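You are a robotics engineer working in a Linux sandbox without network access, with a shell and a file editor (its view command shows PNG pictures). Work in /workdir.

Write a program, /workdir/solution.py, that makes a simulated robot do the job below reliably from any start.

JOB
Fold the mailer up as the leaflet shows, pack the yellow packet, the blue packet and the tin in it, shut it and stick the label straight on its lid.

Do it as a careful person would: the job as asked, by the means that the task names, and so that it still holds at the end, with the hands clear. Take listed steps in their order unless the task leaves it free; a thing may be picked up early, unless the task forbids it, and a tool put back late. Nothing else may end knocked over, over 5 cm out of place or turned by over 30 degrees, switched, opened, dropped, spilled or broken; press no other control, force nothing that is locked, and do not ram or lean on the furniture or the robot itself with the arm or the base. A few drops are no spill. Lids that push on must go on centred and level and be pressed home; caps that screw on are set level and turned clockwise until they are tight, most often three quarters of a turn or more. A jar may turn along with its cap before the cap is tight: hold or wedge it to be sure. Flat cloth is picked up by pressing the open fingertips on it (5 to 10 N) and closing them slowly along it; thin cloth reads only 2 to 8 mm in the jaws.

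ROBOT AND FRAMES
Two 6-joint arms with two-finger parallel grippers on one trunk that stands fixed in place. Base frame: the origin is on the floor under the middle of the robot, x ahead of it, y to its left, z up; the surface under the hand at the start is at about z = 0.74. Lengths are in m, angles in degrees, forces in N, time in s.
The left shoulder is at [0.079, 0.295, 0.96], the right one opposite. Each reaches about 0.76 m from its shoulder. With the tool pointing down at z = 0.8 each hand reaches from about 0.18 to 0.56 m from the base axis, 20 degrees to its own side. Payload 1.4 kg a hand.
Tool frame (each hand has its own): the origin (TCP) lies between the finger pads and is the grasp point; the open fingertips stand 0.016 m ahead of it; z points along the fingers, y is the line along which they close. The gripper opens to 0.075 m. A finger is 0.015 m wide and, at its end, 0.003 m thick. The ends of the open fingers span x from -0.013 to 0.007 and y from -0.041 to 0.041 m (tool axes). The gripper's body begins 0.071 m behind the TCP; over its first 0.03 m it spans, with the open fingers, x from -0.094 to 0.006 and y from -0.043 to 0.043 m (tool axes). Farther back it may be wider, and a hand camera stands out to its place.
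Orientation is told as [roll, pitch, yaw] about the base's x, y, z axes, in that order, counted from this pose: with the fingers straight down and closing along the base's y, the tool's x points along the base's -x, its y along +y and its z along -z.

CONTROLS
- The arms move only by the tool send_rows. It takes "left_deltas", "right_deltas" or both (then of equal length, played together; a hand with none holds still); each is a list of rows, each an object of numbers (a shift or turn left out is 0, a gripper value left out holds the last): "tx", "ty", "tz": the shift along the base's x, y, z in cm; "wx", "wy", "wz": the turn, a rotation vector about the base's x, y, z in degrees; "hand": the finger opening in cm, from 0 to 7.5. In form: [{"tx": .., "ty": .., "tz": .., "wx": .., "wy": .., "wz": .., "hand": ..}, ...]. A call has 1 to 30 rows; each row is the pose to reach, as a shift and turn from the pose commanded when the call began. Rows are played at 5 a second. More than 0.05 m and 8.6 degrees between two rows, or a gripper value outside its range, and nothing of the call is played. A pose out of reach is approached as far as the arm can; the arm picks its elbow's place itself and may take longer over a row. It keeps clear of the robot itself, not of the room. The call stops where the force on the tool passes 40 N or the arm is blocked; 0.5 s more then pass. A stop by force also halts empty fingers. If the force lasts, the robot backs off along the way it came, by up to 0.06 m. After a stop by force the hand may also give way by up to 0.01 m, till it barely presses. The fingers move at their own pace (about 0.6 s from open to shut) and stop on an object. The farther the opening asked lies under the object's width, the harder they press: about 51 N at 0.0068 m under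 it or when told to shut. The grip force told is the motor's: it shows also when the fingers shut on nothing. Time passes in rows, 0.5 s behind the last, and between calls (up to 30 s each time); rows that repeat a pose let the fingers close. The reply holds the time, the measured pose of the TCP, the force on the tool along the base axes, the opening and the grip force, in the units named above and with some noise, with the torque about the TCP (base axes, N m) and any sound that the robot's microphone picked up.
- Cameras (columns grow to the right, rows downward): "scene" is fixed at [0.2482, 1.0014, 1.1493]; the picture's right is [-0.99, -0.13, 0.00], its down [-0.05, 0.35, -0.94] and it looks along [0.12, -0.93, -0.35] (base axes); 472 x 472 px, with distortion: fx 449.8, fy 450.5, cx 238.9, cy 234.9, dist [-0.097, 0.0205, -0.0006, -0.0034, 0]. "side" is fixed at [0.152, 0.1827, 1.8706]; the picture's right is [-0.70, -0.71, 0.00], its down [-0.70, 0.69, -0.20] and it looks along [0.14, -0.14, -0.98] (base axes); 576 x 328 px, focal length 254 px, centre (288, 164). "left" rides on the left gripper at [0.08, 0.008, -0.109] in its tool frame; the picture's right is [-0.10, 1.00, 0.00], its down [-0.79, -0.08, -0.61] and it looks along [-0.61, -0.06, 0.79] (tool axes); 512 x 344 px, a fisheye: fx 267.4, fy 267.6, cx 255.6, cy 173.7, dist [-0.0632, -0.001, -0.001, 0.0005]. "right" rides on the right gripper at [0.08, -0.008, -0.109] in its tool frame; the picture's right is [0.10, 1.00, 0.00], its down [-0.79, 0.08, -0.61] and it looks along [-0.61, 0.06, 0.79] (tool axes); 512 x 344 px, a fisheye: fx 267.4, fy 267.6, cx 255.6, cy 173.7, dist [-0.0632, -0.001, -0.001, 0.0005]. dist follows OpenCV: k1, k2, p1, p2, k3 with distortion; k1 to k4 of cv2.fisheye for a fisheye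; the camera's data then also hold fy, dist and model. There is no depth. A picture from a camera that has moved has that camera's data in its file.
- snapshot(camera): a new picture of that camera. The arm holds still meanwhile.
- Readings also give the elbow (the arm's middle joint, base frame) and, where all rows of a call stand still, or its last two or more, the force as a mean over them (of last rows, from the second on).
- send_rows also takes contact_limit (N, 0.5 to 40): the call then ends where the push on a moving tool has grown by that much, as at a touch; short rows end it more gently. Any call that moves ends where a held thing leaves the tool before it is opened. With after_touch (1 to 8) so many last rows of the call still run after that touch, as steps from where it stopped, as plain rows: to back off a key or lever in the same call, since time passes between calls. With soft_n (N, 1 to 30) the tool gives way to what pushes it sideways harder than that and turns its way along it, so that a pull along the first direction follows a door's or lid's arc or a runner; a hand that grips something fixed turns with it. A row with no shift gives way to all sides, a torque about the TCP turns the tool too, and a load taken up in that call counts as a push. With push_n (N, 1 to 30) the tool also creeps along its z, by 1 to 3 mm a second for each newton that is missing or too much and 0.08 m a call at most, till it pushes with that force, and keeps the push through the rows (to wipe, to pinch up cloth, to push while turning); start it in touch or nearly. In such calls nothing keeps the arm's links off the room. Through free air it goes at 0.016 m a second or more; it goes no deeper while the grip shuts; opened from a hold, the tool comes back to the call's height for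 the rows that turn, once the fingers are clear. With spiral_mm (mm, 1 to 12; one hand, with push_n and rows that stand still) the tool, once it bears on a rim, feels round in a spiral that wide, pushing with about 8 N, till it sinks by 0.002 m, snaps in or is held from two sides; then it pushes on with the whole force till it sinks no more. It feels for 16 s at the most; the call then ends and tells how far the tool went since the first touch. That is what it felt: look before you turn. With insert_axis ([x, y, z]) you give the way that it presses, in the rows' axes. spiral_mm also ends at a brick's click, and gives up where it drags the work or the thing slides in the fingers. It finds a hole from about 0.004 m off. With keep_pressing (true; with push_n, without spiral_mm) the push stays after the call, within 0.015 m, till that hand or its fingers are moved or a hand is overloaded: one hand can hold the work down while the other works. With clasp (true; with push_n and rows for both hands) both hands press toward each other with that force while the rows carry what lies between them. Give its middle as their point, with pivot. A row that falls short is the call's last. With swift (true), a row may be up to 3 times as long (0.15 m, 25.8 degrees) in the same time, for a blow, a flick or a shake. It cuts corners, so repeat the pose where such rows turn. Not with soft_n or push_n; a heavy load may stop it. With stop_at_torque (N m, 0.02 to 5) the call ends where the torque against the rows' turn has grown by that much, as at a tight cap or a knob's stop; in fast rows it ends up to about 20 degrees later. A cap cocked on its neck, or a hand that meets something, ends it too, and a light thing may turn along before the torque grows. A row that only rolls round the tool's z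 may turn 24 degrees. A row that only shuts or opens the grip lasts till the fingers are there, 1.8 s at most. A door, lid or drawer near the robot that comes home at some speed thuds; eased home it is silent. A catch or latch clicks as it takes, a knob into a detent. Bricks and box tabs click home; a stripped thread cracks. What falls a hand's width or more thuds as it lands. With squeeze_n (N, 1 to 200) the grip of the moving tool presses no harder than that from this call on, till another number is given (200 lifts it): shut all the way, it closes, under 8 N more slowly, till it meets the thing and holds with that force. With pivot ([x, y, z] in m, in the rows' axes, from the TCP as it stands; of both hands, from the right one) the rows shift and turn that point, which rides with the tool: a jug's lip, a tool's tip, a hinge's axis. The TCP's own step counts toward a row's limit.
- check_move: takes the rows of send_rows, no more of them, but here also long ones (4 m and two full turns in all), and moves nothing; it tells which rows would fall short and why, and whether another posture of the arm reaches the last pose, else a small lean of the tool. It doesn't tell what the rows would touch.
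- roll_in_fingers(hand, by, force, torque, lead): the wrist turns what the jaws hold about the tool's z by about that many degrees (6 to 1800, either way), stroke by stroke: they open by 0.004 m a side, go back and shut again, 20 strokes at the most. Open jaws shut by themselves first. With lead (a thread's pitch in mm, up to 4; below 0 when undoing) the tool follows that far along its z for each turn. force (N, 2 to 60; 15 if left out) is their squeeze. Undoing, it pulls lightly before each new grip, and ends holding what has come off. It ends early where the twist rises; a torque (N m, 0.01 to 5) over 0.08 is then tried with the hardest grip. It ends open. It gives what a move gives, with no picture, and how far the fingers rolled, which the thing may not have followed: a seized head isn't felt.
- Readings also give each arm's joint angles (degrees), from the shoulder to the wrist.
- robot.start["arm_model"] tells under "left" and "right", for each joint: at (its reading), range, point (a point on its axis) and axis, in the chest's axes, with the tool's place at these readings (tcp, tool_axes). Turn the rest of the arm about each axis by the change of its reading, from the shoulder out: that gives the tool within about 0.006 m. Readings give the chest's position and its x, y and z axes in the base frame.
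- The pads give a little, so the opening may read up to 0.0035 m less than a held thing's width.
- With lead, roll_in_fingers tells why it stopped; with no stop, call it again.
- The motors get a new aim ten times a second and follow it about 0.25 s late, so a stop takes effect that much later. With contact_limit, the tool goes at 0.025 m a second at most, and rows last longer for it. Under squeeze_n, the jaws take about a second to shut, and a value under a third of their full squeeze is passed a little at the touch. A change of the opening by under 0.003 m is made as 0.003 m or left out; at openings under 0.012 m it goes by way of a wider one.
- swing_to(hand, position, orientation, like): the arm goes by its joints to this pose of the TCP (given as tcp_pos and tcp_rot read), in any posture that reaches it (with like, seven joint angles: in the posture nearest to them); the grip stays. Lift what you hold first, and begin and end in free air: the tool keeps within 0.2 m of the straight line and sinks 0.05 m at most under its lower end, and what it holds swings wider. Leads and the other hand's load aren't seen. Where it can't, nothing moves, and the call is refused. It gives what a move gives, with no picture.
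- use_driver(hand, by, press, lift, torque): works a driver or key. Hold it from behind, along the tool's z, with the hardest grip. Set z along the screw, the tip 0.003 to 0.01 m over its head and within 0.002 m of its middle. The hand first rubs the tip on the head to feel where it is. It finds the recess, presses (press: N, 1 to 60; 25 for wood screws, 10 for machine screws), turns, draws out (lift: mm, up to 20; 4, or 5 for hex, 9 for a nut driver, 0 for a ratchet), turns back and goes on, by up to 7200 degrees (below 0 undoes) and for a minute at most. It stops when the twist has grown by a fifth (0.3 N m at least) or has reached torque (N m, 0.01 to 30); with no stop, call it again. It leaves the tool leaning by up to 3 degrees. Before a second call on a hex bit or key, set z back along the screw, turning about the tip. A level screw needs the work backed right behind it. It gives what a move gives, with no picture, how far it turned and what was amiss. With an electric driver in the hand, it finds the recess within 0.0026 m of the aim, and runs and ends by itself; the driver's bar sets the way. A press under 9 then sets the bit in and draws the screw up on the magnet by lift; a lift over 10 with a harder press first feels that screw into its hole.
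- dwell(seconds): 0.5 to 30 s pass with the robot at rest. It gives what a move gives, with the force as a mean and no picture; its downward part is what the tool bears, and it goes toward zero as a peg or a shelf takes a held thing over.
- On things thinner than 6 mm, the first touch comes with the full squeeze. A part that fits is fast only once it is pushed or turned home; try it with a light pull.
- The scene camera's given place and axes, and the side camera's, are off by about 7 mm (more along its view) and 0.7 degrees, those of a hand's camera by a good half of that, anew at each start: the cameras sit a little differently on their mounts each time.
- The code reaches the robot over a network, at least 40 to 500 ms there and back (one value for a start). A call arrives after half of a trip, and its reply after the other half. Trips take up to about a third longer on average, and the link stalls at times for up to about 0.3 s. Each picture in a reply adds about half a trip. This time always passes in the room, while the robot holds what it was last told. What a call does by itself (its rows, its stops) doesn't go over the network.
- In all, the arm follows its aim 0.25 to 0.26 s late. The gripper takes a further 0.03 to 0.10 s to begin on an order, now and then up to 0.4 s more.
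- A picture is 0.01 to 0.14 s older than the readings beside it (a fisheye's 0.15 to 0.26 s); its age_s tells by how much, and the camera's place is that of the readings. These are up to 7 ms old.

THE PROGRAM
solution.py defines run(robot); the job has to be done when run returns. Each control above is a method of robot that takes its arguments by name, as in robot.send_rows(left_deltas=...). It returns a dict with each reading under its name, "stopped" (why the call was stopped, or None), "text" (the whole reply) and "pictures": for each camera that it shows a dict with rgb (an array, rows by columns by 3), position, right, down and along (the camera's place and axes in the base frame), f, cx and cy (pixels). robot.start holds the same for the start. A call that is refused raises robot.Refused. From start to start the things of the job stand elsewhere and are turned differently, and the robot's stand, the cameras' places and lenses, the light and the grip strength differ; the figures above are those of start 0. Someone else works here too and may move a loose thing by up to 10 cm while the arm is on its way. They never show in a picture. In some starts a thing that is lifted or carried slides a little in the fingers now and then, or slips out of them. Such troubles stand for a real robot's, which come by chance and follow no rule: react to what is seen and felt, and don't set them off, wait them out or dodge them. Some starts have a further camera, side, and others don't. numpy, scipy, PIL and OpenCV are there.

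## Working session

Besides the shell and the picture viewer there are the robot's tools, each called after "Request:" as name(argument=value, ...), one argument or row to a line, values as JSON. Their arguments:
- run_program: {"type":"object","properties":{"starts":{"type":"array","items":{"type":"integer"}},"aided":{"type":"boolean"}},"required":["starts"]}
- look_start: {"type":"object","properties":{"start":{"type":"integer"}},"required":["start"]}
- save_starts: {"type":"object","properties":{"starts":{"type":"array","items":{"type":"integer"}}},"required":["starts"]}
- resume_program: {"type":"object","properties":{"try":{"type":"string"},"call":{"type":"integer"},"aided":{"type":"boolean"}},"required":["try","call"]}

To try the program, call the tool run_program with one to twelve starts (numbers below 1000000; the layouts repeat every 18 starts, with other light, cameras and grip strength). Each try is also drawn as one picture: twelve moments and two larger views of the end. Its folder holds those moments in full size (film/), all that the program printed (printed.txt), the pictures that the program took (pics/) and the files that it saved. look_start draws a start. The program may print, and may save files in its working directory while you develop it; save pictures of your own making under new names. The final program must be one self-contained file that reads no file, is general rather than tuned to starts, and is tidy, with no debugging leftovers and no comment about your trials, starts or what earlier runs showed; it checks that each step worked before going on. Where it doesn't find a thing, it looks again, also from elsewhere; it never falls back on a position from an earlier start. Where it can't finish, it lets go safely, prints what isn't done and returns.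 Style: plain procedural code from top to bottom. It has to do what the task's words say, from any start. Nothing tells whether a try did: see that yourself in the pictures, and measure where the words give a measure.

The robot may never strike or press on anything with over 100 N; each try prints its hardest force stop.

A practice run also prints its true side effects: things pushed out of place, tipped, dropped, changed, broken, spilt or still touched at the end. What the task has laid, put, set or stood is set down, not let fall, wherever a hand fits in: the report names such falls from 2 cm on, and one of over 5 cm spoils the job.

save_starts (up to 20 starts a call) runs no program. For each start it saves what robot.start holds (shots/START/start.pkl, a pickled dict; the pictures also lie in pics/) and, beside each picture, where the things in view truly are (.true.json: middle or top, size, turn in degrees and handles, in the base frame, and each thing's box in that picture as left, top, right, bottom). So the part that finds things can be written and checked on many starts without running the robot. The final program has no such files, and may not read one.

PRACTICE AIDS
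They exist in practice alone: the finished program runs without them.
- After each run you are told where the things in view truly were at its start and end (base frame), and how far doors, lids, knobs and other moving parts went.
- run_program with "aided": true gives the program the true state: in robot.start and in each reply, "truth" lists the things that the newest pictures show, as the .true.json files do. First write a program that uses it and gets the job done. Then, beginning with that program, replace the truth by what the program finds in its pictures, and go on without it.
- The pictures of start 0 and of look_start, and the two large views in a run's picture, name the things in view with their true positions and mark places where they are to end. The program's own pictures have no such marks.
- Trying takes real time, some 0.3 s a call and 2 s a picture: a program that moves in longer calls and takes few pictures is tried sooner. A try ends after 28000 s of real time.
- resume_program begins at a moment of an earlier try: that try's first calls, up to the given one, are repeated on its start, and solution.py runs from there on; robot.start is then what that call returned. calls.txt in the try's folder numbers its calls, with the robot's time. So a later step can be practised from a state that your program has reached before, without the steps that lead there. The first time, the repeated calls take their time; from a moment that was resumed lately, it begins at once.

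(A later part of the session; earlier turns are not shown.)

Request:
run_program(
  starts=[122,123,124,125,126,127,128,129,130,131],
  aided=true,
)

```text
start 122: the program ran to its end; ended at 1166 s after 534 calls; force stops 0; side effects: none; picture: runs/067_start122/film.png
truly, at the start (base frame, m): mailer middle [0.451, -0.053, 0.741], turned -71.0 degrees; packet middle [0.453, 0.265, 0.748], turned -93.0 degrees; mailer inside top [0.455, -0.052, 0.743], turned -71.0 degrees; packet middle [0.615, 0.383, 0.748], turned 1.0 degrees; tin middle [0.639, 0.274, 0.748], turned -78.0 degrees; label middle [0.442, -0.359, 0.815], turned -119.0 degrees; label feeder middle [0.476, -0.378, 0.777], turned -119.0 degrees; mailer right inner wall middle [0.517, -0.249, 0.741], turned to 0.0 degrees (shut 90.0, open 0.0); mailer right front ear middle [0.402, -0.187, 0.741], turned to -0.0 degrees (shut 90.0, open 0.0); mailer right wall top middle [0.505, -0.212, 0.741], turned to 0.0 degrees (shut 90.0, open 0.0); mailer right outer wall middle [0.492, -0.174, 0.741], turned to -0.0 degrees (shut 90.0, open 0.0); mailer left inner wall middle [0.385, 0.143, 0.741], turned to 0.0 degrees (shut 90.0, open 0.0)
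truly, at the end (base frame, m): mailer middle [0.456, -0.059, 0.741], turned -82.0 degrees; packet middle [0.449, -0.049, 0.767], turned 99.0 degrees; mailer inside top [0.46, -0.058, 0.743], turned -82.0 degrees; packet middle [0.45, -0.053, 0.751], turned -81.0 degrees; tin middle [0.449, -0.05, 0.783], turned -82.0 degrees; label middle [0.457, -0.37, 0.815], turned -121.0 degrees; label feeder middle [0.476, -0.378, 0.777], turned -119.0 degrees; mailer right wall top middle [0.468, -0.145, 0.815], turned to 88.5 degrees (shut 90.0, open 0.0); mailer right front ear middle [0.438, -0.15, 0.777], turned to 89.5 degrees (shut 90.0, open 0.0); mailer right outer wall middle [0.468, -0.149, 0.778], turned to 89.6 degrees (shut 90.0, open 0.0); mailer right inner wall middle [0.467, -0.142, 0.779], turned to 91.0 degrees (shut 90.0, open 0.0); mailer right lid wing middle [0.469, -0.136, 0.785], turned to 91.4 degrees (shut 90.0, open 0.0); mailer right back ear middle [0.497, -0.141, 0.776], turned to 89.5 degrees (shut 90.0, open 0.0); mailer front wall middle [0.402, -0.066, 0.778], turned to 89.3 degrees (shut 90.0, open 0.0); mailer tuck flap middle [0.405, -0.066, 0.777], turned to 88.2 degrees (shut 90.0, open 0.0); mailer lid middle [0.456, -0.059, 0.812], turned to 91.5 degrees (shut 90.0, open 0.0)
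truly, parts that move: mailer right inner wall turns from 90 (shut) to 0 (open) degrees: 0 at the start, 0 to 112.7 on the way, 91 at the end; mailer right front ear turns from 90 (shut) to 0 (open) degrees: -0 at the start, -10.1 to 164.1 on the way, 89.5 at the end; mailer right wall top turns from 90 (shut) to 0 (open) degrees: 0 at the start, 0 to 91.1 on the way, 88.5 at the end; mailer right outer wall turns from 90 (shut) to 0 (open) degrees: -0 at the start, -0.2 to 90.4 on the way, 89.6 at the end; mailer left inner wall turns from 90 (shut) to 0 (open) degrees: 0 at the start, 0 to 111.2 on the way, 91.7 at the end; mailer left wall top turns from 90 (shut) to 0 (open) degrees: 0 at the start, 0 to 99.2 on the way, 87.8 at the end; mailer front wall turns from 90 (shut) to 0 (open) degrees: -0 at the start, -0.1 to 140.7 on the way, 89.3 at the end; mailer left outer wall turns from 90 (shut) to 0 (open) degrees: -0 at the start, -0.6 to 90.4 on the way, 89.6 at the end

start 123: the program ran to its end; ended at 518 s after 242 calls; force stops 0; side effects: none; picture: runs/067_start123/film.png
truly, at the start (base frame, m): mailer middle [0.491, 0.023, 0.741], turned -130.0 degrees; packet middle [0.343, 0.178, 0.748], turned 168.0 degrees; mailer inside top [0.494, 0.021, 0.743], turned -130.0 degrees; packet middle [0.421, 0.365, 0.748], turned 127.0 degrees; tin middle [0.603, 0.302, 0.748], turned 9.0 degrees; label middle [0.566, -0.299, 0.815], turned -123.0 degrees; mailer right wall top middle [0.384, -0.105, 0.741], turned to 0.0 degrees (shut 90.0, open 0.0); mailer right inner wall middle [0.359, -0.136, 0.741], turned to 0.0 degrees (shut 90.0, open 0.0); mailer right front ear middle [0.351, -0.005, 0.741], turned to -0.0 degrees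 (shut 90.0, open 0.0); mailer right outer wall middle [0.41, -0.075, 0.741], turned to -0.0 degrees (shut 90.0, open 0.0); mailer right back ear middle [0.488, -0.12, 0.741], turned to 0.0 degrees (shut 90.0, open 0.0); mailer front wall middle [0.422, 0.081, 0.741], turned to 0.0 degrees (shut 90.0, open 0.0); mailer left front ear middle [0.494, 0.166, 0.741], turned to -0.0 degrees (shut 90.0, open 0.0); mailer back wall middle [0.561, -0.035, 0.741], turned to -0.0 degrees (shut 90.0, open 0.0); mailer right lid wing middle [0.56, -0.173, 0.741], turned to 0.0 degrees (shut 90.0, open 0.0); mailer left outer wall middle [0.573, 0.121, 0.741], turned to -0.0 degrees (shut 90.0, open 0.0)
truly, at the end (base frame, m): mailer middle [0.435, 0.053, 0.742], turned 3.0 degrees; packet middle [0.478, 0.538, 0.748], turned -104.0 degrees; mailer inside top [0.435, 0.057, 0.743], turned 3.0 degrees; packet middle [0.318, 0.537, 0.748], turned -104.0 degrees; tin middle [0.397, 0.536, 0.748], turned 76.0 degrees; label middle [0.566, -0.299, 0.815], turned -123.0 degrees; mailer front wall middle [0.439, -0.037, 0.742], turned to -0.0 degrees (shut 90.0, open 0.0); mailer tuck flap middle [0.423, 0.318, 0.742], turned to -0.0 degrees (shut 90.0, open 0.0); mailer left front ear middle [0.327, -0.041, 0.742], turned to 0.1 degrees (shut 90.0, open 0.0); mailer left lid wing middle [0.32, 0.227, 0.742], turned to 0.1 degrees (shut 90.0, open 0.0); mailer lid middle [0.427, 0.233, 0.742], turned to 0.0 degrees (shut 90.0, open 0.0); mailer left outer wall middle [0.307, 0.048, 0.742], turned to 0.0 degrees (shut 90.0, open 0.0); mailer right front ear middle [0.55, -0.031, 0.742], turned to 0.0 degrees (shut 90.0, open 0.0); mailer left wall top middle [0.268, 0.046, 0.742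], turned to -0.0 degrees (shut 90.0, open 0.0); mailer left inner wall middle [0.229, 0.044, 0.741], turned to -0.0 degrees (shut 90.0, open 0.0); mailer right lid wing middle [0.533, 0.237, 0.742], turned to 0.0 degrees (shut 90.0, open 0.0)
truly, parts that move: mailer right wall top turns from 90 (shut) to 0 (open) degrees: 0 at the start, 0 to 0 on the way, 0 at the end; mailer right inner wall turns from 90 (shut) to 0 (open) degrees: 0 at the start, 0 to 0 on the way, -0 at the end; mailer right front ear turns from 90 (shut) to 0 (open) degrees: -0 at the start, -0 to -0 on the way, 0 at the end; mailer right outer wall turns from 90 (shut) to 0 (open) degrees: -0 at the start, -0 to -0 on the way, 0 at the end; mailer right back ear turns from 90 (shut) to 0 (open) degrees: 0 at the start, -0.1 to 0 on the way, -0 at the end; mailer front wall turns from 90 (shut) to 0 (open) degrees: 0 at the start, 0 to 0 on the way, -0 at the end; mailer left front ear turns from 90 (shut) to 0 (open) degrees: -0 at the start, -0 to 0.1 on the way, 0.1 at the end; mailer back wall turns from 90 (shut) to 0 (open) degrees: -0 at the start, -0 to -0 on the way, -0 at the end
FAILED Failed('the blank could not be turned') t 515.4

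start 124: the program ran to its end; ended at 956 s after 536 calls; force stops 0; side effects: none; picture: runs/067_start124/film.png
truly, at the start (base frame, m): mailer middle [0.341, 0.116, 0.741], turned -55.0 degrees; packet middle [0.309, 0.427, 0.748], turned 106.0 degrees; mailer inside top [0.345, 0.118, 0.743], turned -55.0 degrees; packet middle [0.395, 0.484, 0.748], turned -99.0 degrees; tin middle [0.527, 0.416, 0.748], turned 35.0 degrees; label middle [0.425, -0.234, 0.815], turned -127.0 degrees; mailer front wall middle [0.267, 0.065, 0.741], turned to -0.0 degrees (shut 90.0, open 0.0); mailer right front ear middle [0.331, -0.027, 0.741], turned to -0.0 degrees (shut 90.0, open 0.0); mailer left front ear middle [0.205, 0.157, 0.741], turned to -0.0 degrees (shut 90.0, open 0.0); mailer right outer wall middle [0.414, 0.011, 0.741], turned to -0.0 degrees (shut 90.0, open 0.0); mailer right wall top middle [0.436, -0.022, 0.741], turned to 0.0 degrees (shut 90.0, open 0.0); mailer left outer wall middle [0.269, 0.221, 0.741], turned to -0.0 degrees (shut 90.0, open 0.0); mailer back wall middle [0.416, 0.167, 0.741], turned to -0.0 degrees (shut 90.0, open 0.0); mailer right back ear middle [0.478, 0.075, 0.741], turned to 0.0 degrees (shut 90.0, open 0.0); mailer right inner wall middle [0.459, -0.054, 0.741], turned to 0.0 degrees (shut 90.0, open 0.0); mailer left wall top middle [0.246, 0.254, 0.741], turned to 0.0 degrees (shut 90.0, open 0.0)
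truly, at the end (base frame, m): mailer middle [0.431, -0.027, 0.741], turned -84.0 degrees; packet middle [0.421, -0.022, 0.751], turned -82.0 degrees; packet middle [0.416, -0.02, 0.783], turned 99.0 degrees; tin middle [0.413, -0.019, 0.767], turned -81.0 degrees; label middle [0.438, -0.247, 0.815], turned -129.0 degrees; label feeder middle [0.455, -0.257, 0.777], turned -127.0 degrees; mailer right wall top middle [0.441, -0.114, 0.815], turned to 89.1 degrees (shut 90.0, open 0.0); mailer right front ear middle [0.411, -0.118, 0.777], turned to 89.5 degrees (shut 90.0, open 0.0); mailer right outer wall middle [0.441, -0.118, 0.778], turned to 89.6 degrees (shut 90.0, open 0.0); mailer right inner wall middle [0.441, -0.111, 0.779], turned to 90.3 degrees (shut 90.0, open 0.0); mailer right lid wing middle [0.442, -0.105, 0.785], turned to 92.5 degrees (shut 90.0, open 0.0); mailer right back ear middle [0.47, -0.111, 0.776], turned to 89.5 degrees (shut 90.0, open 0.0); mailer front wall middle [0.377, -0.033, 0.778], turned to 89.3 degrees (shut 90.0, open 0.0); mailer tuck flap middle [0.38, -0.033, 0.777], turned to 88.2 degrees (shut 90.0, open 0.0); mailer lid middle [0.431, -0.027, 0.812], turned to 91.5 degrees (shut 90.0, open 0.0); mailer left wall top middle [0.421, 0.06, 0.815], turned to 87.9 degrees (shut 90.0, open 0.0)
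truly, parts that move: mailer front wall turns from 90 (shut) to 0 (open) degrees: -0 at the start, -0 to 143 on the way, 89.3 at the end; mailer right front ear turns from 90 (shut) to 0 (open) degrees: -0 at the start, -14.7 to 166.1 on the way, 89.5 at the end; mailer left front ear turns from 90 (shut) to 0 (open) degrees: -0 at the start, -14.7 to 166.1 on the way, 89.5 at the end; mailer right outer wall turns from 90 (shut) to 0 (open) degrees: -0 at the start, -0.2 to 90.4 on the way, 89.6 at the end; mailer right wall top turns from 90 (shut) to 0 (open) degrees: 0 at the start, 0 to 97.2 on the way, 89.1 at the end; mailer left outer wall turns from 90 (shut) to 0 (open) degrees: -0 at the start, -0.2 to 90.4 on the way, 89.6 at the end; mailer back wall turns from 90 (shut) to 0 (open) degrees: -0 at the start, -0 to 140.8 on the way, 91 at the end; mailer right back ear turns from 90 (shut) to 0 (open) degrees: 0 at the start, -9.4 to 167.1 on the way, 89.5 at the end

start 125: the program ran to its end; ended at 840 s after 456 calls; force stops 0; side effects: none; picture: runs/067_start125/film.png
truly, at the start (base frame, m): mailer middle [0.535, 0.04, 0.741], turned 66.0 degrees; packet middle [0.366, 0.504, 0.748], turned 88.0 degrees; mailer inside top [0.531, 0.042, 0.743], turned 66.0 degrees; packet middle [0.497, 0.53, 0.748], turned 57.0 degrees; tin middle [0.667, 0.393, 0.748], turned 80.0 degrees; label middle [0.531, -0.322, 0.815], turned -107.0 degrees; mailer left lid wing middle [0.328, 0.016, 0.741], turned to 0.0 degrees (shut 90.0, open 0.0); mailer left back ear middle [0.408, -0.025, 0.741], turned to 0.0 degrees (shut 90.0, open 0.0); mailer lid middle [0.371, 0.114, 0.741], turned to -0.0 degrees (shut 90.0, open 0.0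); mailer tuck flap middle [0.293, 0.148, 0.741], turned to -0.0 degrees (shut 90.0, open 0.0); mailer left wall top middle [0.466, -0.113, 0.741], turned to 0.0 degrees (shut 90.0, open 0.0); mailer left inner wall middle [0.45, -0.148, 0.741], turned to 0.0 degrees (shut 90.0, open 0.0); mailer back wall middle [0.452, 0.077, 0.741], turned to -0.0 degrees (shut 90.0, open 0.0); mailer left outer wall middle [0.483, -0.076, 0.741], turned to -0.0 degrees (shut 90.0, open 0.0); mailer right lid wing middle [0.415, 0.21, 0.741], turned to 0.0 degrees (shut 90.0, open 0.0); mailer left front ear middle [0.57, -0.098, 0.741], turned to -0.0 degrees (shut 90.0, open 0.0)
truly, at the end (base frame, m): mailer middle [0.41, 0.082, 0.741], turned -83.0 degrees; packet middle [0.409, 0.091, 0.751], turned -84.0 degrees; mailer inside top [0.414, 0.082, 0.743], turned -83.0 degrees; packet middle [0.479, 0.535, 0.748], turned 59.0 degrees; tin middle [0.527, 0.526, 0.748], turned 59.0 degrees; label middle [0.531, -0.322, 0.815], turned -107.0 degrees; mailer right lid wing middle [0.499, -0.015, 0.861], turned to 0.0 degrees (shut 90.0, open 0.0); mailer right wall top middle [0.42, -0.005, 0.815], turned to 89.3 degrees (shut 90.0, open 0.0); mailer right outer wall middle [0.421, -0.008, 0.778], turned to 89.6 degrees (shut 90.0, open 0.0); mailer right front ear middle [0.39, -0.008, 0.777], turned to 89.5 degrees (shut 90.0, open 0.0); mailer right inner wall middle [0.42, -0.001, 0.779], turned to 90.2 degrees (shut 90.0, open 0.0); mailer right back ear middle [0.451, -0.002, 0.777], turned to 89.5 degrees (shut 90.0, open 0.0); mailer lid middle [0.487, 0.091, 0.862], turned to -24.2 degrees (shut 90.0, open 0.0); mailer tuck flap middle [0.523, 0.095, 0.939], turned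 to -0.6 degrees (shut 90.0, open 0.0); mailer front wall middle [0.357, 0.076, 0.778], turned to 89.8 degrees (shut 90.0, open 0.0); mailer back wall middle [0.465, 0.088, 0.778], turned to 89.1 degrees (shut 90.0, open 0.0)
truly, parts that move: mailer left lid wing turns from 90 (shut) to 0 (open) degrees: 0 at the start, -0.8 to 0.8 on the way, -0.7 at the end; mailer left back ear turns from 90 (shut) to 0 (open) degrees: 0 at the start, -6.7 to 160.3 on the way, 89.5 at the end; mailer lid turns from 90 (shut) to 0 (open) degrees: -0 at the start, -51.3 to 10.8 on the way, -24.2 at the end; mailer tuck flap turns from 90 (shut) to 0 (open) degrees: -0 at the start, -0.8 to 3.8 on the way, -0.6 at the end; mailer left wall top turns from 90 (shut) to 0 (open) degrees: 0 at the start, 0 to 99.3 on the way, 88 at the end; mailer left inner wall turns from 90 (shut) to 0 (open) degrees: 0 at the start, 0 to 111.9 on the way, 91.5 at the end; mailer back wall turns from 90 (shut) to 0 (open) degrees: -0 at the start, -0.1 to 139.4 on the way, 89.1 at the end; mailer left outer wall turns from 90 (shut) to 0 (open) degrees: -0 at the start, -0.2 to 90.4 on the way, 89.6 at the end
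FAILED Failed('the tin could not be picked up') t 840.1

start 126: the program ran to its end; ended at 937 s after 529 calls; force stops 0; side effects: none; picture: runs/067_start126/film.png
truly, at the start (base frame, m): mailer middle [0.37, -0.065, 0.741], turned -26.0 degrees; packet middle [0.37, 0.46, 0.748], turned -127.0 degrees; mailer inside top [0.372, -0.061, 0.743], turned -26.0 degrees; packet middle [0.317, 0.224, 0.748], turned 11.0 degrees; tin middle [0.525, 0.387, 0.748], turned 108.0 degrees; label middle [0.346, -0.384, 0.815], turned -119.0 degrees; mailer left lid wing middle [0.354, 0.143, 0.741], turned to 0.0 degrees (shut 90.0, open 0.0); mailer left back ear middle [0.31, 0.065, 0.741], turned to 0.0 degrees (shut 90.0, open 0.0); mailer tuck flap middle [0.487, 0.173, 0.741], turned to -0.0 degrees (shut 90.0, open 0.0); mailer lid middle [0.45, 0.096, 0.741], turned to -0.0 degrees (shut 90.0, open 0.0); mailer left front ear middle [0.231, -0.095, 0.741], turned to -0.0 degrees (shut 90.0, open 0.0); mailer left outer wall middle [0.256, -0.008, 0.741], turned to -0.0 degrees (shut 90.0, open 0.0); mailer front wall middle [0.331, -0.145, 0.741], turned to 0.0 degrees (shut 90.0, open 0.0); mailer back wall middle [0.41, 0.017, 0.741], turned to -0.0 degrees (shut 90.0, open 0.0); mailer left wall top middle [0.22, 0.009, 0.741], turned to -0.0 degrees (shut 90.0, open 0.0); mailer left inner wall middle [0.185, 0.027, 0.741], turned to -0.0 degrees (shut 90.0, open 0.0)
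truly, at the end (base frame, m): mailer middle [0.433, -0.05, 0.741], turned -82.0 degrees; packet middle [0.425, -0.044, 0.783], turned 100.0 degrees; packet middle [0.424, -0.042, 0.767], turned -81.0 degrees; tin middle [0.427, -0.045, 0.751], turned -81.0 degrees; label middle [0.366, -0.393, 0.815], turned -124.0 degrees; label feeder middle [0.379, -0.402, 0.777], turned -119.0 degrees; mailer right wall top middle [0.446, -0.137, 0.815], turned to 88.8 degrees (shut 90.0, open 0.0); mailer right outer wall middle [0.447, -0.14, 0.778], turned to 89.6 degrees (shut 90.0, open 0.0); mailer right inner wall middle [0.446, -0.133, 0.779], turned to 90.6 degrees (shut 90.0, open 0.0); mailer right lid wing middle [0.447, -0.127, 0.785], turned to 93.5 degrees (shut 90.0, open 0.0); mailer right back ear middle [0.475, -0.133, 0.776], turned to 89.5 degrees (shut 90.0, open 0.0); mailer front wall middle [0.38, -0.058, 0.778], turned to 89.3 degrees (shut 90.0, open 0.0); mailer tuck flap middle [0.383, -0.058, 0.777], turned to 88.2 degrees (shut 90.0, open 0.0); mailer lid middle [0.434, -0.05, 0.812], turned to 91.5 degrees (shut 90.0, open 0.0); mailer left wall top middle [0.42, 0.036, 0.815], turned to 89.5 degrees (shut 90.0, open 0.0); mailer back wall middle [0.486, -0.043, 0.778], turned to 91.0 degrees (shut 90.0, open 0.0)
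truly, parts that move: mailer left lid wing turns from 90 (shut) to 0 (open) degrees: 0 at the start, -0.7 to 150 on the way, 89.2 at the end; mailer left back ear turns from 90 (shut) to 0 (open) degrees: 0 at the start, -8.3 to 167.3 on the way, 89.5 at the end; mailer tuck flap turns from 90 (shut) to 0 (open) degrees: -0 at the start, -0 to 140 on the way, 88.2 at the end; mailer lid turns from 90 (shut) to 0 (open) degrees: -0 at the start, -51.3 to 91.5 on the way, 91.5 at the end; mailer left front ear turns from 90 (shut) to 0 (open) degrees: -0 at the start, -16.1 to 165.8 on the way, 89.5 at the end; mailer left outer wall turns from 90 (shut) to 0 (open) degrees: -0 at the start, -0.2 to 90.4 on the way, 89.6 at the end; mailer front wall turns from 90 (shut) to 0 (open) degrees: 0 at the start, 0 to 143 on the way, 89.3 at the end; mailer back wall turns from 90 (shut) to 0 (open) degrees: -0 at the start, -0.1 to 140.3 on the way, 91 at the end

start 127: the program ran to its end; ended at 1036 s after 545 calls; force stops 0; side effects: none; picture: runs/067_start127/film.png
truly, at the start (base frame, m): mailer middle [0.428, -0.019, 0.741], turned 129.0 degrees; packet middle [0.575, 0.229, 0.748], turned 47.0 degrees; mailer inside top [0.424, -0.021, 0.743], turned 129.0 degrees; packet middle [0.498, 0.407, 0.748], turned -64.0 degrees; tin middle [0.38, 0.412, 0.748], turned 82.0 degrees; label middle [0.472, -0.419, 0.815], turned -124.0 degrees; mailer right inner wall middle [0.297, 0.141, 0.741], turned to 0.0 degrees (shut 90.0, open 0.0); mailer right wall top middle [0.321, 0.111, 0.741], turned to 0.0 degrees (shut 90.0, open 0.0); mailer right front ear middle [0.426, 0.124, 0.741], turned to -0.0 degrees (shut 90.0, open 0.0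); mailer right outer wall middle [0.347, 0.08, 0.741], turned to -0.0 degrees (shut 90.0, open 0.0); mailer right back ear middle [0.288, 0.011, 0.741], turned to 0.0 degrees (shut 90.0, open 0.0); label feeder middle [0.503, -0.44, 0.777], turned -124.0 degrees; mailer front wall middle [0.497, 0.039, 0.741], turned to 0.0 degrees (shut 90.0, open 0.0); mailer left lid wing middle [0.357, -0.215, 0.741], turned to 0.0 degrees (shut 90.0, open 0.0); mailer tuck flap middle [0.223, -0.187, 0.741], turned to -0.0 degrees (shut 90.0, open 0.0); mailer back wall middle [0.357, -0.076, 0.741], turned to -0.0 degrees (shut 90.0, open 0.0)
truly, at the end (base frame, m): mailer middle [0.435, -0.049, 0.741], turned -83.0 degrees; packet middle [0.422, -0.045, 0.783], turned -83.0 degrees; mailer inside top [0.439, -0.049, 0.743], turned -83.0 degrees; packet middle [0.427, -0.047, 0.751], turned -85.0 degrees; tin middle [0.426, -0.047, 0.767], turned -82.0 degrees; label middle [0.439, -0.061, 0.814], turned -84.0 degrees; label feeder middle [0.503, -0.44, 0.777], turned -124.0 degrees; mailer right wall top middle [0.445, -0.136, 0.815], turned to 88.8 degrees (shut 90.0, open 0.0); mailer right outer wall middle [0.445, -0.139, 0.778], turned to 89.6 degrees (shut 90.0, open 0.0); mailer right inner wall middle [0.444, -0.132, 0.779], turned to 90.6 degrees (shut 90.0, open 0.0); mailer right lid wing middle [0.446, -0.127, 0.785], turned to 91.8 degrees (shut 90.0, open 0.0); mailer right back ear middle [0.474, -0.133, 0.776], turned to 89.5 degrees (shut 90.0, open 0.0); mailer front wall middle [0.38, -0.055, 0.778], turned to 89.3 degrees (shut 90.0, open 0.0); mailer tuck flap middle [0.383, -0.055, 0.777], turned to 88.2 degrees (shut 90.0, open 0.0); mailer lid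 middle [0.435, -0.049, 0.812], turned to 91.5 degrees (shut 90.0, open 0.0); mailer left wall top middle [0.425, 0.038, 0.815], turned to 88.1 degrees (shut 90.0, open 0.0)
truly, parts that move: mailer right inner wall turns from 90 (shut) to 0 (open) degrees: 0 at the start, 0 to 111.5 on the way, 90.6 at the end; mailer right wall top turns from 90 (shut) to 0 (open) degrees: 0 at the start, 0 to 96.2 on the way, 88.8 at the end; mailer right front ear turns from 90 (shut) to 0 (open) degrees: -0 at the start, -14.5 to 166.6 on the way, 89.5 at the end; mailer right outer wall turns from 90 (shut) to 0 (open) degrees: -0 at the start, -0.2 to 90.4 on the way, 89.6 at the end; mailer right back ear turns from 90 (shut) to 0 (open) degrees: 0 at the start, -9.5 to 162.9 on the way, 89.5 at the end; mailer front wall turns from 90 (shut) to 0 (open) degrees: 0 at the start, 0 to 142.5 on the way, 89.3 at the end; mailer left lid wing turns from 90 (shut) to 0 (open) degrees: 0 at the start, -0.5 to 161.5 on the way, 89.2 at the end; mailer tuck flap turns from 90 (shut) to 0 (open) degrees: -0 at the start, -0 to 138 on the way, 88.2 at the end

start 128: the program ran to its end; ended at 1012 s after 574 calls; force stops 0; side effects: none; picture: runs/067_start128/film.png
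truly, at the start (base frame, m): mailer middle [0.485, -0.043, 0.741], turned 144.0 degrees; packet middle [0.451, 0.376, 0.748], turned -130.0 degrees; mailer inside top [0.483, -0.046, 0.743], turned 144.0 degrees; packet middle [0.408, 0.208, 0.748], turned 30.0 degrees; tin middle [0.603, 0.389, 0.748], turned 175.0 degrees; label middle [0.405, -0.336, 0.815], turned -126.0 degrees; label feeder middle [0.436, -0.358, 0.777], turned -126.0 degrees; mailer tuck flap middle [0.331, -0.258, 0.741], turned to -0.0 degrees (shut 90.0, open 0.0); mailer right inner wall middle [0.317, 0.077, 0.741], turned to 0.0 degrees (shut 90.0, open 0.0); mailer right wall top middle [0.349, 0.054, 0.741], turned to 0.0 degrees (shut 90.0, open 0.0); mailer right front ear middle [0.446, 0.094, 0.741], turned to -0.0 degrees (shut 90.0, open 0.0); mailer right outer wall middle [0.381, 0.031, 0.741], turned to -0.0 degrees (shut 90.0, open 0.0); mailer left lid wing middle [0.468, -0.251, 0.741], turned to 0.0 degrees (shut 90.0, open 0.0); mailer lid middle [0.381, -0.189, 0.741], turned to -0.0 degrees (shut 90.0, open 0.0); mailer right lid wing middle [0.294, -0.127, 0.741], turned to 0.0 degrees (shut 90.0, open 0.0); mailer right back ear middle [0.342, -0.051, 0.741], turned to 0.0 degrees (shut 90.0, open 0.0)
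truly, at the end (base frame, m): mailer middle [0.436, -0.058, 0.741], turned -85.0 degrees; packet middle [0.425, -0.049, 0.767], turned 97.0 degrees; mailer inside top [0.44, -0.058, 0.743], turned -85.0 degrees; packet middle [0.424, -0.046, 0.783], turned -84.0 degrees; tin middle [0.428, -0.051, 0.751], turned 96.0 degrees; label middle [0.437, -0.071, 0.814], turned -85.0 degrees; label feeder middle [0.436, -0.358, 0.777], turned -126.0 degrees; mailer right wall top middle [0.444, -0.145, 0.815], turned to 88.9 degrees (shut 90.0, open 0.0); mailer right front ear middle [0.414, -0.148, 0.777], turned to 89.5 degrees (shut 90.0, open 0.0); mailer right outer wall middle [0.444, -0.149, 0.778], turned to 89.6 degrees (shut 90.0, open 0.0); mailer right inner wall middle [0.443, -0.142, 0.779], turned to 90.5 degrees (shut 90.0, open 0.0); mailer right lid wing middle [0.445, -0.136, 0.785], turned to 92.3 degrees (shut 90.0, open 0.0); mailer right back ear middle [0.473, -0.143, 0.776], turned to 89.5 degrees (shut 90.0, open 0.0); mailer front wall middle [0.382, -0.063, 0.778], turned to 89.3 degrees (shut 90.0, open 0.0); mailer tuck flap middle [0.385, -0.063, 0.777], turned to 88.2 degrees (shut 90.0, open 0.0); mailer lid middle [0.436, -0.058, 0.812], turned to 91.5 degrees (shut 90.0, open 0.0)
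truly, parts that move: mailer tuck flap turns from 90 (shut) to 0 (open) degrees: -0 at the start, -0.1 to 136.6 on the way, 88.2 at the end; mailer right inner wall turns from 90 (shut) to 0 (open) degrees: 0 at the start, 0 to 107.4 on the way, 90.5 at the end; mailer right wall top turns from 90 (shut) to 0 (open) degrees: 0 at the start, 0 to 96.2 on the way, 88.9 at the end; mailer right front ear turns from 90 (shut) to 0 (open) degrees: -0 at the start, -10.7 to 165.1 on the way, 89.5 at the end; mailer right outer wall turns from 90 (shut) to 0 (open) degrees: -0 at the start, -0.1 to 90.4 on the way, 89.6 at the end; mailer left lid wing turns from 90 (shut) to 0 (open) degrees: 0 at the start, -0.6 to 153.9 on the way, 89.2 at the end; mailer lid turns from 90 (shut) to 0 (open) degrees: -0 at the start, -50.7 to 91.5 on the way, 91.5 at the end; mailer right lid wing turns from 90 (shut) to 0 (open) degrees: 0 at the start, -0.1 to 169.6 on the way, 92.3 at the end

start 129: the program ran to its end; ended at 1054 s after 553 calls; force stops 0; side effects: none; picture: runs/067_start129/film.png
truly, at the start (base frame, m): mailer middle [0.441, -0.024, 0.741], turned -92.0 degrees; packet middle [0.436, 0.342, 0.748], turned -122.0 degrees; mailer inside top [0.445, -0.024, 0.743], turned -92.0 degrees; packet middle [0.651, 0.35, 0.748], turned 132.0 degrees; tin middle [0.702, 0.217, 0.748], turned -32.0 degrees; label middle [0.467, -0.389, 0.815], turned -78.0 degrees; label feeder middle [0.504, -0.381, 0.777], turned -78.0 degrees; mailer right inner wall middle [0.433, -0.231, 0.741], turned to 0.0 degrees (shut 90.0, open 0.0); mailer right wall top middle [0.434, -0.191, 0.741], turned to 0.0 degrees (shut 90.0, open 0.0); mailer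 right outer wall middle [0.436, -0.152, 0.741], turned to -0.0 degrees (shut 90.0, open 0.0); mailer right front ear middle [0.347, -0.132, 0.741], turned to -0.0 degrees (shut 90.0, open 0.0); mailer left inner wall middle [0.448, 0.182, 0.741], turned to 0.0 degrees (shut 90.0, open 0.0); mailer right back ear middle [0.526, -0.139, 0.741], turned to 0.0 degrees (shut 90.0, open 0.0)
truly, at the end (base frame, m): mailer middle [0.474, -0.065, 0.741], turned -72.0 degrees; packet middle [0.469, -0.063, 0.751], turned 110.0 degrees; mailer inside top [0.478, -0.064, 0.743], turned -72.0 degrees; packet middle [0.468, -0.06, 0.767], turned 110.0 degrees; tin middle [0.465, -0.061, 0.783], turned -70.0 degrees; label middle [0.479, -0.07, 0.814], turned -74.0 degrees; label feeder middle [0.503, -0.382, 0.777], turned -78.0 degrees; mailer right front ear middle [0.472, -0.158, 0.777], turned to 89.5 degrees (shut 90.0, open 0.0); mailer right wall top middle [0.501, -0.149, 0.815], turned to 89.3 degrees (shut 90.0, open 0.0); mailer right outer wall middle [0.502, -0.152, 0.778], turned to 89.6 degrees (shut 90.0, open 0.0); mailer right inner wall middle [0.499, -0.145, 0.779], turned to 90.1 degrees (shut 90.0, open 0.0); mailer right lid wing middle [0.5, -0.14, 0.785], turned to 90.7 degrees (shut 90.0, open 0.0); mailer front wall middle [0.422, -0.082, 0.778], turned to 89.3 degrees (shut 90.0, open 0.0); mailer tuck flap middle [0.425, -0.081, 0.777], turned to 88.1 degrees (shut 90.0, open 0.0); mailer right back ear middle [0.528, -0.14, 0.776], turned to 89.5 degrees (shut 90.0, open 0.0); mailer left wall top middle [0.447, 0.018, 0.815], turned to 87.4 degrees (shut 90.0, open 0.0)
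truly, parts that move: mailer right inner wall turns from 90 (shut) to 0 (open) degrees: 0 at the start, 0 to 106.5 on the way, 90.1 at the end; mailer right wall top turns from 90 (shut) to 0 (open) degrees: 0 at the start, 0 to 97.3 on the way, 89.3 at the end; mailer right outer wall turns from 90 (shut) to 0 (open) degrees: -0 at the start, -0.2 to 90.5 on the way, 89.6 at the end; mailer right front ear turns from 90 (shut) to 0 (open) degrees: -0 at the start, -17 to 165 on the way, 89.5 at the end; mailer left inner wall turns from 90 (shut) to 0 (open) degrees: 0 at the start, 0 to 112.2 on the way, 92 at the end; mailer right back ear turns from 90 (shut) to 0 (open) degrees: 0 at the start, -8.2 to 169.2 on the way, 89.5 at the end; mailer left wall top turns from 90 (shut) to 0 (open) degrees: 0 at the start, 0 to 99 on the way, 87.4 at the end; mailer left front ear turns from 90 (shut) to 0 (open) degrees: -0 at the start, -17 to 163.2 on the way, 89.5 at the end

start 130: the program ran to its end; ended at 950 s after 553 calls; force stops 0; side effects: none; picture: runs/067_start130/film.png
truly, at the start (base frame, m): mailer middle [0.357, -0.085, 0.741], turned -80.0 degrees; packet middle [0.362, 0.326, 0.748], turned -72.0 degrees; mailer inside top [0.361, -0.085, 0.743], turned -80.0 degrees; packet middle [0.589, 0.208, 0.748], turned -60.0 degrees; tin middle [0.663, 0.329, 0.748], turned -164.0 degrees; label middle [0.454, -0.413, 0.815], turned -76.0 degrees; mailer front wall middle [0.269, -0.101, 0.741], turned to -0.0 degrees (shut 90.0, open 0.0); mailer right front ear middle [0.289, -0.211, 0.741], turned to -0.0 degrees (shut 90.0, open 0.0); mailer right outer wall middle [0.379, -0.211, 0.741], turned to -0.0 degrees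 (shut 90.0, open 0.0); mailer back wall middle [0.447, -0.07, 0.741], turned to -0.0 degrees (shut 90.0, open 0.0); mailer left front ear middle [0.25, 0.009, 0.741], turned to -0.0 degrees (shut 90.0, open 0.0); mailer right wall top middle [0.386, -0.25, 0.741], turned to 0.0 degrees (shut 90.0, open 0.0); mailer right back ear middle [0.464, -0.18, 0.741], turned to 0.0 degrees (shut 90.0, open 0.0); mailer left outer wall middle [0.335, 0.04, 0.741], turned to -0.0 degrees (shut 90.0, open 0.0); mailer right inner wall middle [0.393, -0.289, 0.741], turned to 0.0 degrees (shut 90.0, open 0.0); mailer left back ear middle [0.426, 0.04, 0.741], turned to 0.0 degrees (shut 90.0, open 0.0)
truly, at the end (base frame, m): mailer middle [0.456, -0.039, 0.741], turned -71.0 degrees; packet middle [0.445, -0.04, 0.783], turned -67.0 degrees; mailer inside top [0.46, -0.038, 0.743], turned -71.0 degrees; packet middle [0.445, -0.04, 0.767], turned -67.0 degrees; tin middle [0.446, -0.04, 0.751], turned 112.0 degrees; label middle [0.473, -0.406, 0.815], turned -75.0 degrees; label feeder middle [0.49, -0.403, 0.777], turned -76.0 degrees; mailer right front ear middle [0.456, -0.132, 0.777], turned to 89.5 degrees (shut 90.0, open 0.0); mailer right wall top middle [0.484, -0.122, 0.815], turned to 89.0 degrees (shut 90.0, open 0.0); mailer right outer wall middle [0.486, -0.125, 0.778], turned to 89.6 degrees (shut 90.0, open 0.0); mailer right inner wall middle [0.483, -0.118, 0.779], turned to 90.5 degrees (shut 90.0, open 0.0); mailer right lid wing middle [0.483, -0.112, 0.785], turned to 93.5 degrees (shut 90.0, open 0.0); mailer front wall middle [0.405, -0.056, 0.778], turned to 89.3 degrees (shut 90.0, open 0.0); mailer tuck flap middle [0.408, -0.055, 0.777], turned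 to 88.2 degrees (shut 90.0, open 0.0); mailer left wall top middle [0.428, 0.044, 0.815], turned to 88.7 degrees (shut 90.0, open 0.0); mailer lid middle [0.456, -0.039, 0.812], turned to 91.5 degrees (shut 90.0, open 0.0)
truly, parts that move: mailer front wall turns from 90 (shut) to 0 (open) degrees: -0 at the start, -0 to 141.7 on the way, 89.3 at the end; mailer right front ear turns from 90 (shut) to 0 (open) degrees: -0 at the start, -12.6 to 165.4 on the way, 89.5 at the end; mailer right outer wall turns from 90 (shut) to 0 (open) degrees: -0 at the start, -0.1 to 90.4 on the way, 89.6 at the end; mailer back wall turns from 90 (shut) to 0 (open) degrees: -0 at the start, -0 to 140 on the way, 91 at the end; mailer left front ear turns from 90 (shut) to 0 (open) degrees: -0 at the start, -12.6 to 166.1 on the way, 89.5 at the end; mailer right wall top turns from 90 (shut) to 0 (open) degrees: 0 at the start, 0 to 95.5 on the way, 89 at the end; mailer right back ear turns from 90 (shut) to 0 (open) degrees: 0 at the start, -7.8 to 162.3 on the way, 89.5 at the end; mailer left outer wall turns from 90 (shut) to 0 (open) degrees: -0 at the start, -0.1 to 90.4 on the way, 89.6 at the end

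start 131: the program ran to its end; ended at 902 s after 512 calls; force stops 0; side effects: none; picture: runs/067_start131/film.png
truly, at the start (base frame, m): mailer middle [0.397, -0.003, 0.741], turned 6.0 degrees; packet middle [0.564, 0.312, 0.748], turned 127.0 degrees; mailer inside top [0.397, 0.001, 0.743], turned 6.0 degrees; packet middle [0.331, 0.41, 0.748], turned 55.0 degrees; tin middle [0.487, 0.504, 0.748], turned 121.0 degrees; label middle [0.266, -0.317, 0.815], turned -97.0 degrees; label feeder middle [0.304, -0.322, 0.777], turned -97.0 degrees; mailer tuck flap middle [0.369, 0.261, 0.741], turned to -0.0 degrees (shut 90.0, open 0.0); mailer left lid wing middle [0.272, 0.164, 0.741], turned to 0.0 degrees (shut 90.0, open 0.0); mailer lid middle [0.378, 0.176, 0.741], turned to -0.0 degrees (shut 90.0, open 0.0); mailer left back ear middle [0.277, 0.074, 0.741], turned to 0.0 degrees (shut 90.0, open 0.0); mailer back wall middle [0.388, 0.088, 0.741], turned to -0.0 degrees (shut 90.0, open 0.0); mailer right lid wing middle [0.484, 0.187, 0.741], turned to 0.0 degrees (shut 90.0, open 0.0); mailer left front ear middle [0.296, -0.103, 0.741], turned to -0.0 degrees (shut 90.0, open 0.0); mailer right back ear middle [0.499, 0.098, 0.741], turned to 0.0 degrees (shut 90.0, open 0.0); mailer left outer wall middle [0.27, -0.016, 0.741], turned to -0.0 degrees (shut 90.0, open 0.0)
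truly, at the end (base frame, m): mailer middle [0.462, -0.038, 0.741], turned -65.0 degrees; packet middle [0.452, -0.032, 0.767], turned 116.0 degrees; mailer inside top [0.465, -0.036, 0.743], turned -65.0 degrees; packet middle [0.452, -0.034, 0.783], turned -63.0 degrees; tin middle [0.456, -0.03, 0.751], turned -62.0 degrees; label middle [0.47, -0.04, 0.814], turned -64.0 degrees; label feeder middle [0.304, -0.322, 0.777], turned -97.0 degrees; mailer right front ear middle [0.472, -0.13, 0.777], turned to 89.5 degrees (shut 90.0, open 0.0); mailer right wall top middle [0.499, -0.117, 0.815], turned to 81.8 degrees (shut 90.0, open 0.0); mailer right outer wall middle [0.501, -0.12, 0.778], turned to 89.7 degrees (shut 90.0, open 0.0); mailer right inner wall middle [0.498, -0.114, 0.78], turned to 97.6 degrees (shut 90.0, open 0.0); mailer right lid wing middle [0.497, -0.108, 0.785], turned to 93.0 degrees (shut 90.0, open 0.0); mailer front wall middle [0.413, -0.061, 0.778], turned to 89.3 degrees (shut 90.0, open 0.0); mailer tuck flap middle [0.415, -0.06, 0.777], turned to 88.3 degrees (shut 90.0, open 0.0); mailer right back ear middle [0.526, -0.105, 0.776], turned to 89.5 degrees (shut 90.0, open 0.0); mailer left wall top middle [0.424, 0.041, 0.815], turned to 87.7 degrees (shut 90.0, open 0.0)
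truly, parts that move: mailer tuck flap turns from 90 (shut) to 0 (open) degrees: -0 at the start, -1 to 141.2 on the way, 88.3 at the end; mailer left lid wing turns from 90 (shut) to 0 (open) degrees: 0 at the start, -1 to 154.5 on the way, 89.2 at the end; mailer lid turns from 90 (shut) to 0 (open) degrees: -0 at the start, -48.1 to 91.5 on the way, 91.4 at the end; mailer left back ear turns from 90 (shut) to 0 (open) degrees: 0 at the start, -8.6 to 166.7 on the way, 89.5 at the end; mailer back wall turns from 90 (shut) to 0 (open) degrees: -0 at the start, -0 to 140.4 on the way, 91 at the end; mailer right lid wing turns from 90 (shut) to 0 (open) degrees: 0 at the start, -1.6 to 170.6 on the way, 93 at the end; mailer left front ear turns from 90 (shut) to 0 (open) degrees: -0 at the start, -20.1 to 166 on the way, 89.5 at the end; mailer right back ear turns from 90 (shut) to 0 (open) degrees: 0 at the start, -8.6 to 166 on the way, 89.5 at the end
```

```bash
cd /workdir; cp -r src tmp/src_067; for s in 122 124 126 130 127 128 129 131; do echo "== $s"; W=150 tools/lg 067 $s "CK pushed" ZZZ 'way|label (up|pinch|off|laid|pressed)|stop|LIMIT'; done
```

```text
== 122
way (1, 0) 20.0 [  0.4361  -0.0637 -82.547 ]
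label up t1100 w20.40 [0.457, -0.37, 0.815] [309. -33.  75.] yaw -121.0/-82 tilt 0 [0.815, 0.816]
label pinch t1104 w0.00 [0.457, -0.37, 0.815] [309. -33.  75.] yaw -121.0/-82 tilt 0 [0.815, 0.816]
label off t1110 w0.00 [0.457, -0.37, 0.815] [309. -33.  75.] yaw -121.0/-82 tilt 0 [0.815, 0.816]
label laid t1123 w0.00 [0.457, -0.37, 0.815] [309. -33.  75.] yaw -121.0/-82 tilt 0 [0.815, 0.816]
label pressed t1160 w0.00 [0.457, -0.37, 0.815] [308. -42.  75.] yaw -121.0/-82 tilt 0 [0.815, 0.816]
== 124
way (1, 0) 20.0 [  0.4253  -0.047  -85.4093]
label up t903 w19.60 [0.438, -0.247, 0.815] [220. -11.  75.] yaw -129.0/-83 tilt 0 [0.815, 0.816]
label pinch t905 w0.00 [0.438, -0.247, 0.815] [220. -11.  75.] yaw -129.0/-83 tilt 0 [0.815, 0.816]
label off t911 w0.00 [0.438, -0.247, 0.815] [220. -11.  75.] yaw -129.0/-83 tilt 0 [0.815, 0.816]
label laid t921 w0.00 [0.438, -0.247, 0.815] [220. -11.  75.] yaw -129.0/-83 tilt 0 [0.815, 0.816]
label pressed t951 w0.00 [0.438, -0.247, 0.815] [220. -16.  75.] yaw -129.0/-84 tilt 0 [0.815, 0.816]
== 126
way (1, 0) 20.0 [  0.4221  -0.0566 -83.0569]
label up t882 w20.40 [0.366, -0.393, 0.815] [ 331. -113.   75.] yaw -124.0/-82 tilt 0 [0.815, 0.816]
label pinch t884 w0.00 [0.366, -0.393, 0.815] [ 331. -113.   75.] yaw -124.0/-82 tilt 0 [0.815, 0.816]
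label off t890 w0.00 [0.366, -0.393, 0.815] [ 331. -113.   75.] yaw -124.0/-82 tilt 0 [0.815, 0.816]
label laid t902 w0.00 [0.366, -0.393, 0.815] [ 331. -113.   75.] yaw -124.0/-82 tilt 0 [0.815, 0.816]
label pressed t932 w0.00 [0.366, -0.393, 0.815] [ 330. -114.   75.] yaw -124.0/-82 tilt 0 [0.815, 0.816]
== 130
way (-1, 5) 16.95254588425266 [  0.4385  -0.0437 -70.7433]
label up t896 w19.70 [0.473, -0.406, 0.815] [ 350. -102.   75.] yaw -75.0/-70 tilt 0 [0.815, 0.815]
label pinch t898 w0.00 [0.473, -0.406, 0.815] [ 350. -102.   75.] yaw -75.0/-70 tilt 0 [0.815, 0.815]
label off t904 w0.00 [0.473, -0.406, 0.815] [ 350. -102.   75.] yaw -75.0/-70 tilt 0 [0.815, 0.815]
label laid t914 w0.00 [0.473, -0.406, 0.815] [ 350. -102.   75.] yaw -75.0/-70 tilt 0 [0.815, 0.815]
label pressed t944 w0.00 [0.473, -0.406, 0.815] [ 353. -103.   75.] yaw -75.0/-71 tilt 0 [0.815, 0.815]
== 127
way (1, 0) 20.0 [  0.4263  -0.0633 -84.7538]
label up t977 w20.00 [0.477, -0.422, 0.827] [374.  20.  87.] yaw -124.0/-84 tilt 0 [0.815, 0.84]
label pinch t980 w0.20 [0.481, -0.425, 0.83] [378.  24.  90.] yaw -124.0/-84 tilt 0 [0.815, 0.844]
label off t986 w0.20 [0.502, -0.44, 0.895] [395.  43. 155.] yaw -124.0/-84 tilt 77 [0.851, 0.939]
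label laid t999 w0.20 [0.43, -0.061, 0.826] [12. 10. 86.] yaw -84.0/-84 tilt 2 [0.813, 0.839]
label pressed t1031 w0.00 [0.439, -0.061, 0.814] [12.  3. 74.] yaw -84.0/-83 tilt 3 [0.812, 0.816]
== 128
way (1, 0) 20.0 [  0.4284  -0.0617 -85.5299]
label up t959 w20.50 [0.411, -0.34, 0.828] [281. -41.  88.] yaw -126.0/-85 tilt 0 [0.815, 0.841]
label pinch t962 w0.30 [0.412, -0.339, 0.83] [280. -40.  90.] yaw -126.0/-85 tilt 0 [0.815, 0.845]
label off t967 w0.30 [0.433, -0.357, 0.898] [299. -20. 158.] yaw -127.0/-85 tilt 77 [0.854, 0.942]
label laid t977 w0.30 [0.436, -0.069, 0.827] [13.  7. 87.] yaw -84.0/-85 tilt 1 [0.814, 0.841]
label pressed t1008 w0.00 [0.437, -0.071, 0.814] [13. -0. 74.] yaw -85.0/-85 tilt 3 [0.812, 0.816]
== 129
way (-1, 0) 20.0 [  0.4535  -0.0438 -69.8932]
label up t994 w19.80 [0.471, -0.388, 0.826] [305. -91.  86.] yaw -78.0/-72 tilt 0 [0.815, 0.837]
label pinch t997 w0.20 [0.479, -0.388, 0.831] [307. -83.  91.] yaw -78.0/-72 tilt 2 [0.816, 0.847]
label off t1003 w0.20 [0.499, -0.384, 0.894] [310. -63. 154.] yaw -78.0/-72 tilt 77 [0.85, 0.938]
label laid t1015 w0.20 [0.476, -0.072, 0.827] [ 6. 11. 87.] yaw -73.0/-72 tilt 3 [0.813, 0.84]
label pressed t1047 w0.00 [0.479, -0.07, 0.814] [ 6.  3. 74.] yaw -74.0/-72 tilt 3 [0.812, 0.816]
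== 131
way (1, -10) 12.59162734806024 [  0.4497  -0.0398 -68.1988]
label up t844 w20.00 [0.271, -0.318, 0.827] [ 189. -271.   87.] yaw -97.0/-68 tilt 0 [0.815, 0.84]
label pinch t846 w0.30 [0.277, -0.318, 0.83] [ 192. -265.   90.] yaw -98.0/-68 tilt 0 [0.815, 0.844]
label off t852 w0.30 [0.299, -0.32, 0.894] [ 202. -245.  154.] yaw -98.0/-68 tilt 77 [0.85, 0.939]
label laid t864 w0.30 [0.465, -0.041, 0.827] [ 6. 14. 87.] yaw -67.0/-68 tilt 2 [0.814, 0.84]
LIMIT right -15 [ 40.  78.  14.  91. 100. -72.]
LIMIT right -15 [ 40.  78.  14.  91. 100. -72.]
LIMIT right -15 [ 40.  78.  14.  91. 100. -72.]
label pressed t894 w0.00 [0.47, -0.04, 0.814] [ 5.  6. 74.] yaw -64.0/-65 tilt 2 [0.812, 0.816]
```

```bash
cd /workdir; for s in 122 123 124 125 126 127 128 129 130 131; do echo "== $s: $(grep -c LOC runs/067_start$s/log.txt) locs"; grep -E "SUBST \['|DBG stop|LIMIT|!! .*(heard|lean|slid|slip)" runs/067_start$s/log.txt | grep -v click | cut -c1-130 | sed 's/; the commanded pose.*//; s/#DBG //' | sort | uniq -c | head -12; done
```

```text
== 122: 40 locs
      1    SUBST ['pose'] OFF []
== 123: 20 locs
      2 LIMIT right -17 [ 31.  77.  14.  56.  67. -21.]
== 124: 41 locs
      1    SUBST ['pose'] OFF ['right top 90/70', 'right inner 90/110']
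      1    SUBST ['pose'] OFF []
      2 LIMIT right -9 [ 36.  74.  19.  57.  63. -29.]
== 125: 32 locs
      1    SUBST ['pose'] OFF ['right top 90/69', 'right inner 90/111']
      1    SUBST ['pose'] OFF []
      2 LIMIT left -17 [ 19.  77.  14.  63.  60. -37.]
== 126: 40 locs
      1    SUBST ['pose'] OFF ['tuck 88/102']
      1    SUBST ['pose'] OFF []
      1    SUBST ['right wing'] OFF []
== 127: 41 locs
      1    SUBST ['pose'] OFF ['right top 90/68', 'right inner 90/112']
      1    SUBST ['pose'] OFF []
== 128: 45 locs
      1    SUBST ['left wing'] OFF []
      1    SUBST ['pose'] OFF []
== 129: 41 locs
      4    SUBST ['pose'] OFF []
      2 LIMIT right -15 [ 30.  77.  14.  55.  68. -21.]
== 130: 43 locs
      1    SUBST ['left wing'] OFF []
      3    SUBST ['pose'] OFF []
      1    SUBST ['right wing'] OFF []
== 131: 38 locs
      1    SUBST ['left wing'] OFF ['right top 90/82']
      1    SUBST ['pose'] OFF ['left top 0/9', 'left inner 0/9', 'right top 90/81']
      1    SUBST ['pose'] OFF ['left top 90/70', 'left inner 90/111']
      1    SUBST ['pose'] OFF ['right top 90/98', 'right inner 90/62']
      5    SUBST ['pose'] OFF []
      3 LIMIT right -15 [ 40.  78.  14.  91. 100. -72.]
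```

```bash
cd /workdir; for s in 122 124 126 130 127 128 129 131; do echo "== $s $(grep -E 'see label' runs/067_start$s/log.txt | tr '\n' ' ') $(grep tcorr runs/067_start$s/log.txt)"; done; ls runs/067_start122/pics | tail -14;  ls runs/067_start127/pics | tail -14; tail -32 runs/067_start122/calls.txt | cut -c1-150 | head -5
```

```text
== 122 see label [   0.43    -0.364 -118.5  ] err 2,1,1.0 see label [   0.43    -0.366 -121.   ] err 6,-0,-2.0  tcorr [-0.     -0.0098 -0.4888] t 119.5
== 124 see label [   0.414   -0.257 -131.   ] err 2,1,-0.8 see label [   0.416   -0.258 -131.   ] err 5,1,-1.5  tcorr [ 0.0189 -0.0022 -3.2494] t 107.9
== 126 see label [   0.328   -0.396 -120.   ] err 0,6,0.7 see label [   0.325   -0.4   -121.   ] err 11,1,-0.9  tcorr [-0.008 -0.014 -1.735] t 96.4
== 130 see label [  0.445  -0.419 -73.5  ] err 0,-1,2.7 see label [  0.444  -0.423 -75.   ] err 9,4,1.7  tcorr [ 0.0039 -0.0081 -0.1696] t 90.2
== 127 see label [   0.47    -0.432 -125.   ] err 4,-2,0.0 see label [   0.469   -0.436 -125.   ] err 8,-1,0.1  tcorr [-0.0139 -0.0004 -1.008 ] t 116.3
== 128 see label [   0.401   -0.339 -127.5  ] err 1,-3,-0.9 see label [   0.401   -0.341 -127.5  ] err 6,-1,-0.8  tcorr [-0.0041  0.0021 -0.5599] t 108.6
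== 129 see label [  0.47   -0.371 -73.5  ] err 3,-1,2.1 see label [  0.469  -0.374 -75.   ] err 11,-3,0.9  tcorr [-0.0197 -0.0123  2.3875] t 112.1
== 131 see label [  0.26   -0.323 -98.5  ] err 4,-2,-0.9 see label [  0.257  -0.323 -98.5  ] err 8,-5,-1.3  tcorr [-0.0008 -0.0034 -0.5515] t 104.4
542_right.json
542_right.png
544_right.json
544_right.png
547_right.json
547_right.png
549_right.json
549_right.png
552_right.json
552_right.png
557_right.json
557_right.png
570_right.json
570_right.png
550_right.json
550_right.png
552_right.json
552_right.png
555_right.json
555_right.png
557_right.json
557_right.png
560_right.json
560_right.png
566_right.json
566_right.png
578_right.json
578_right.png
503 1096.7 s send_rows
504 1098.2 s send_rows
505 1100.4 s send_rows
506 1100.8 s snapshot
507 1103.7 s send_rows
```

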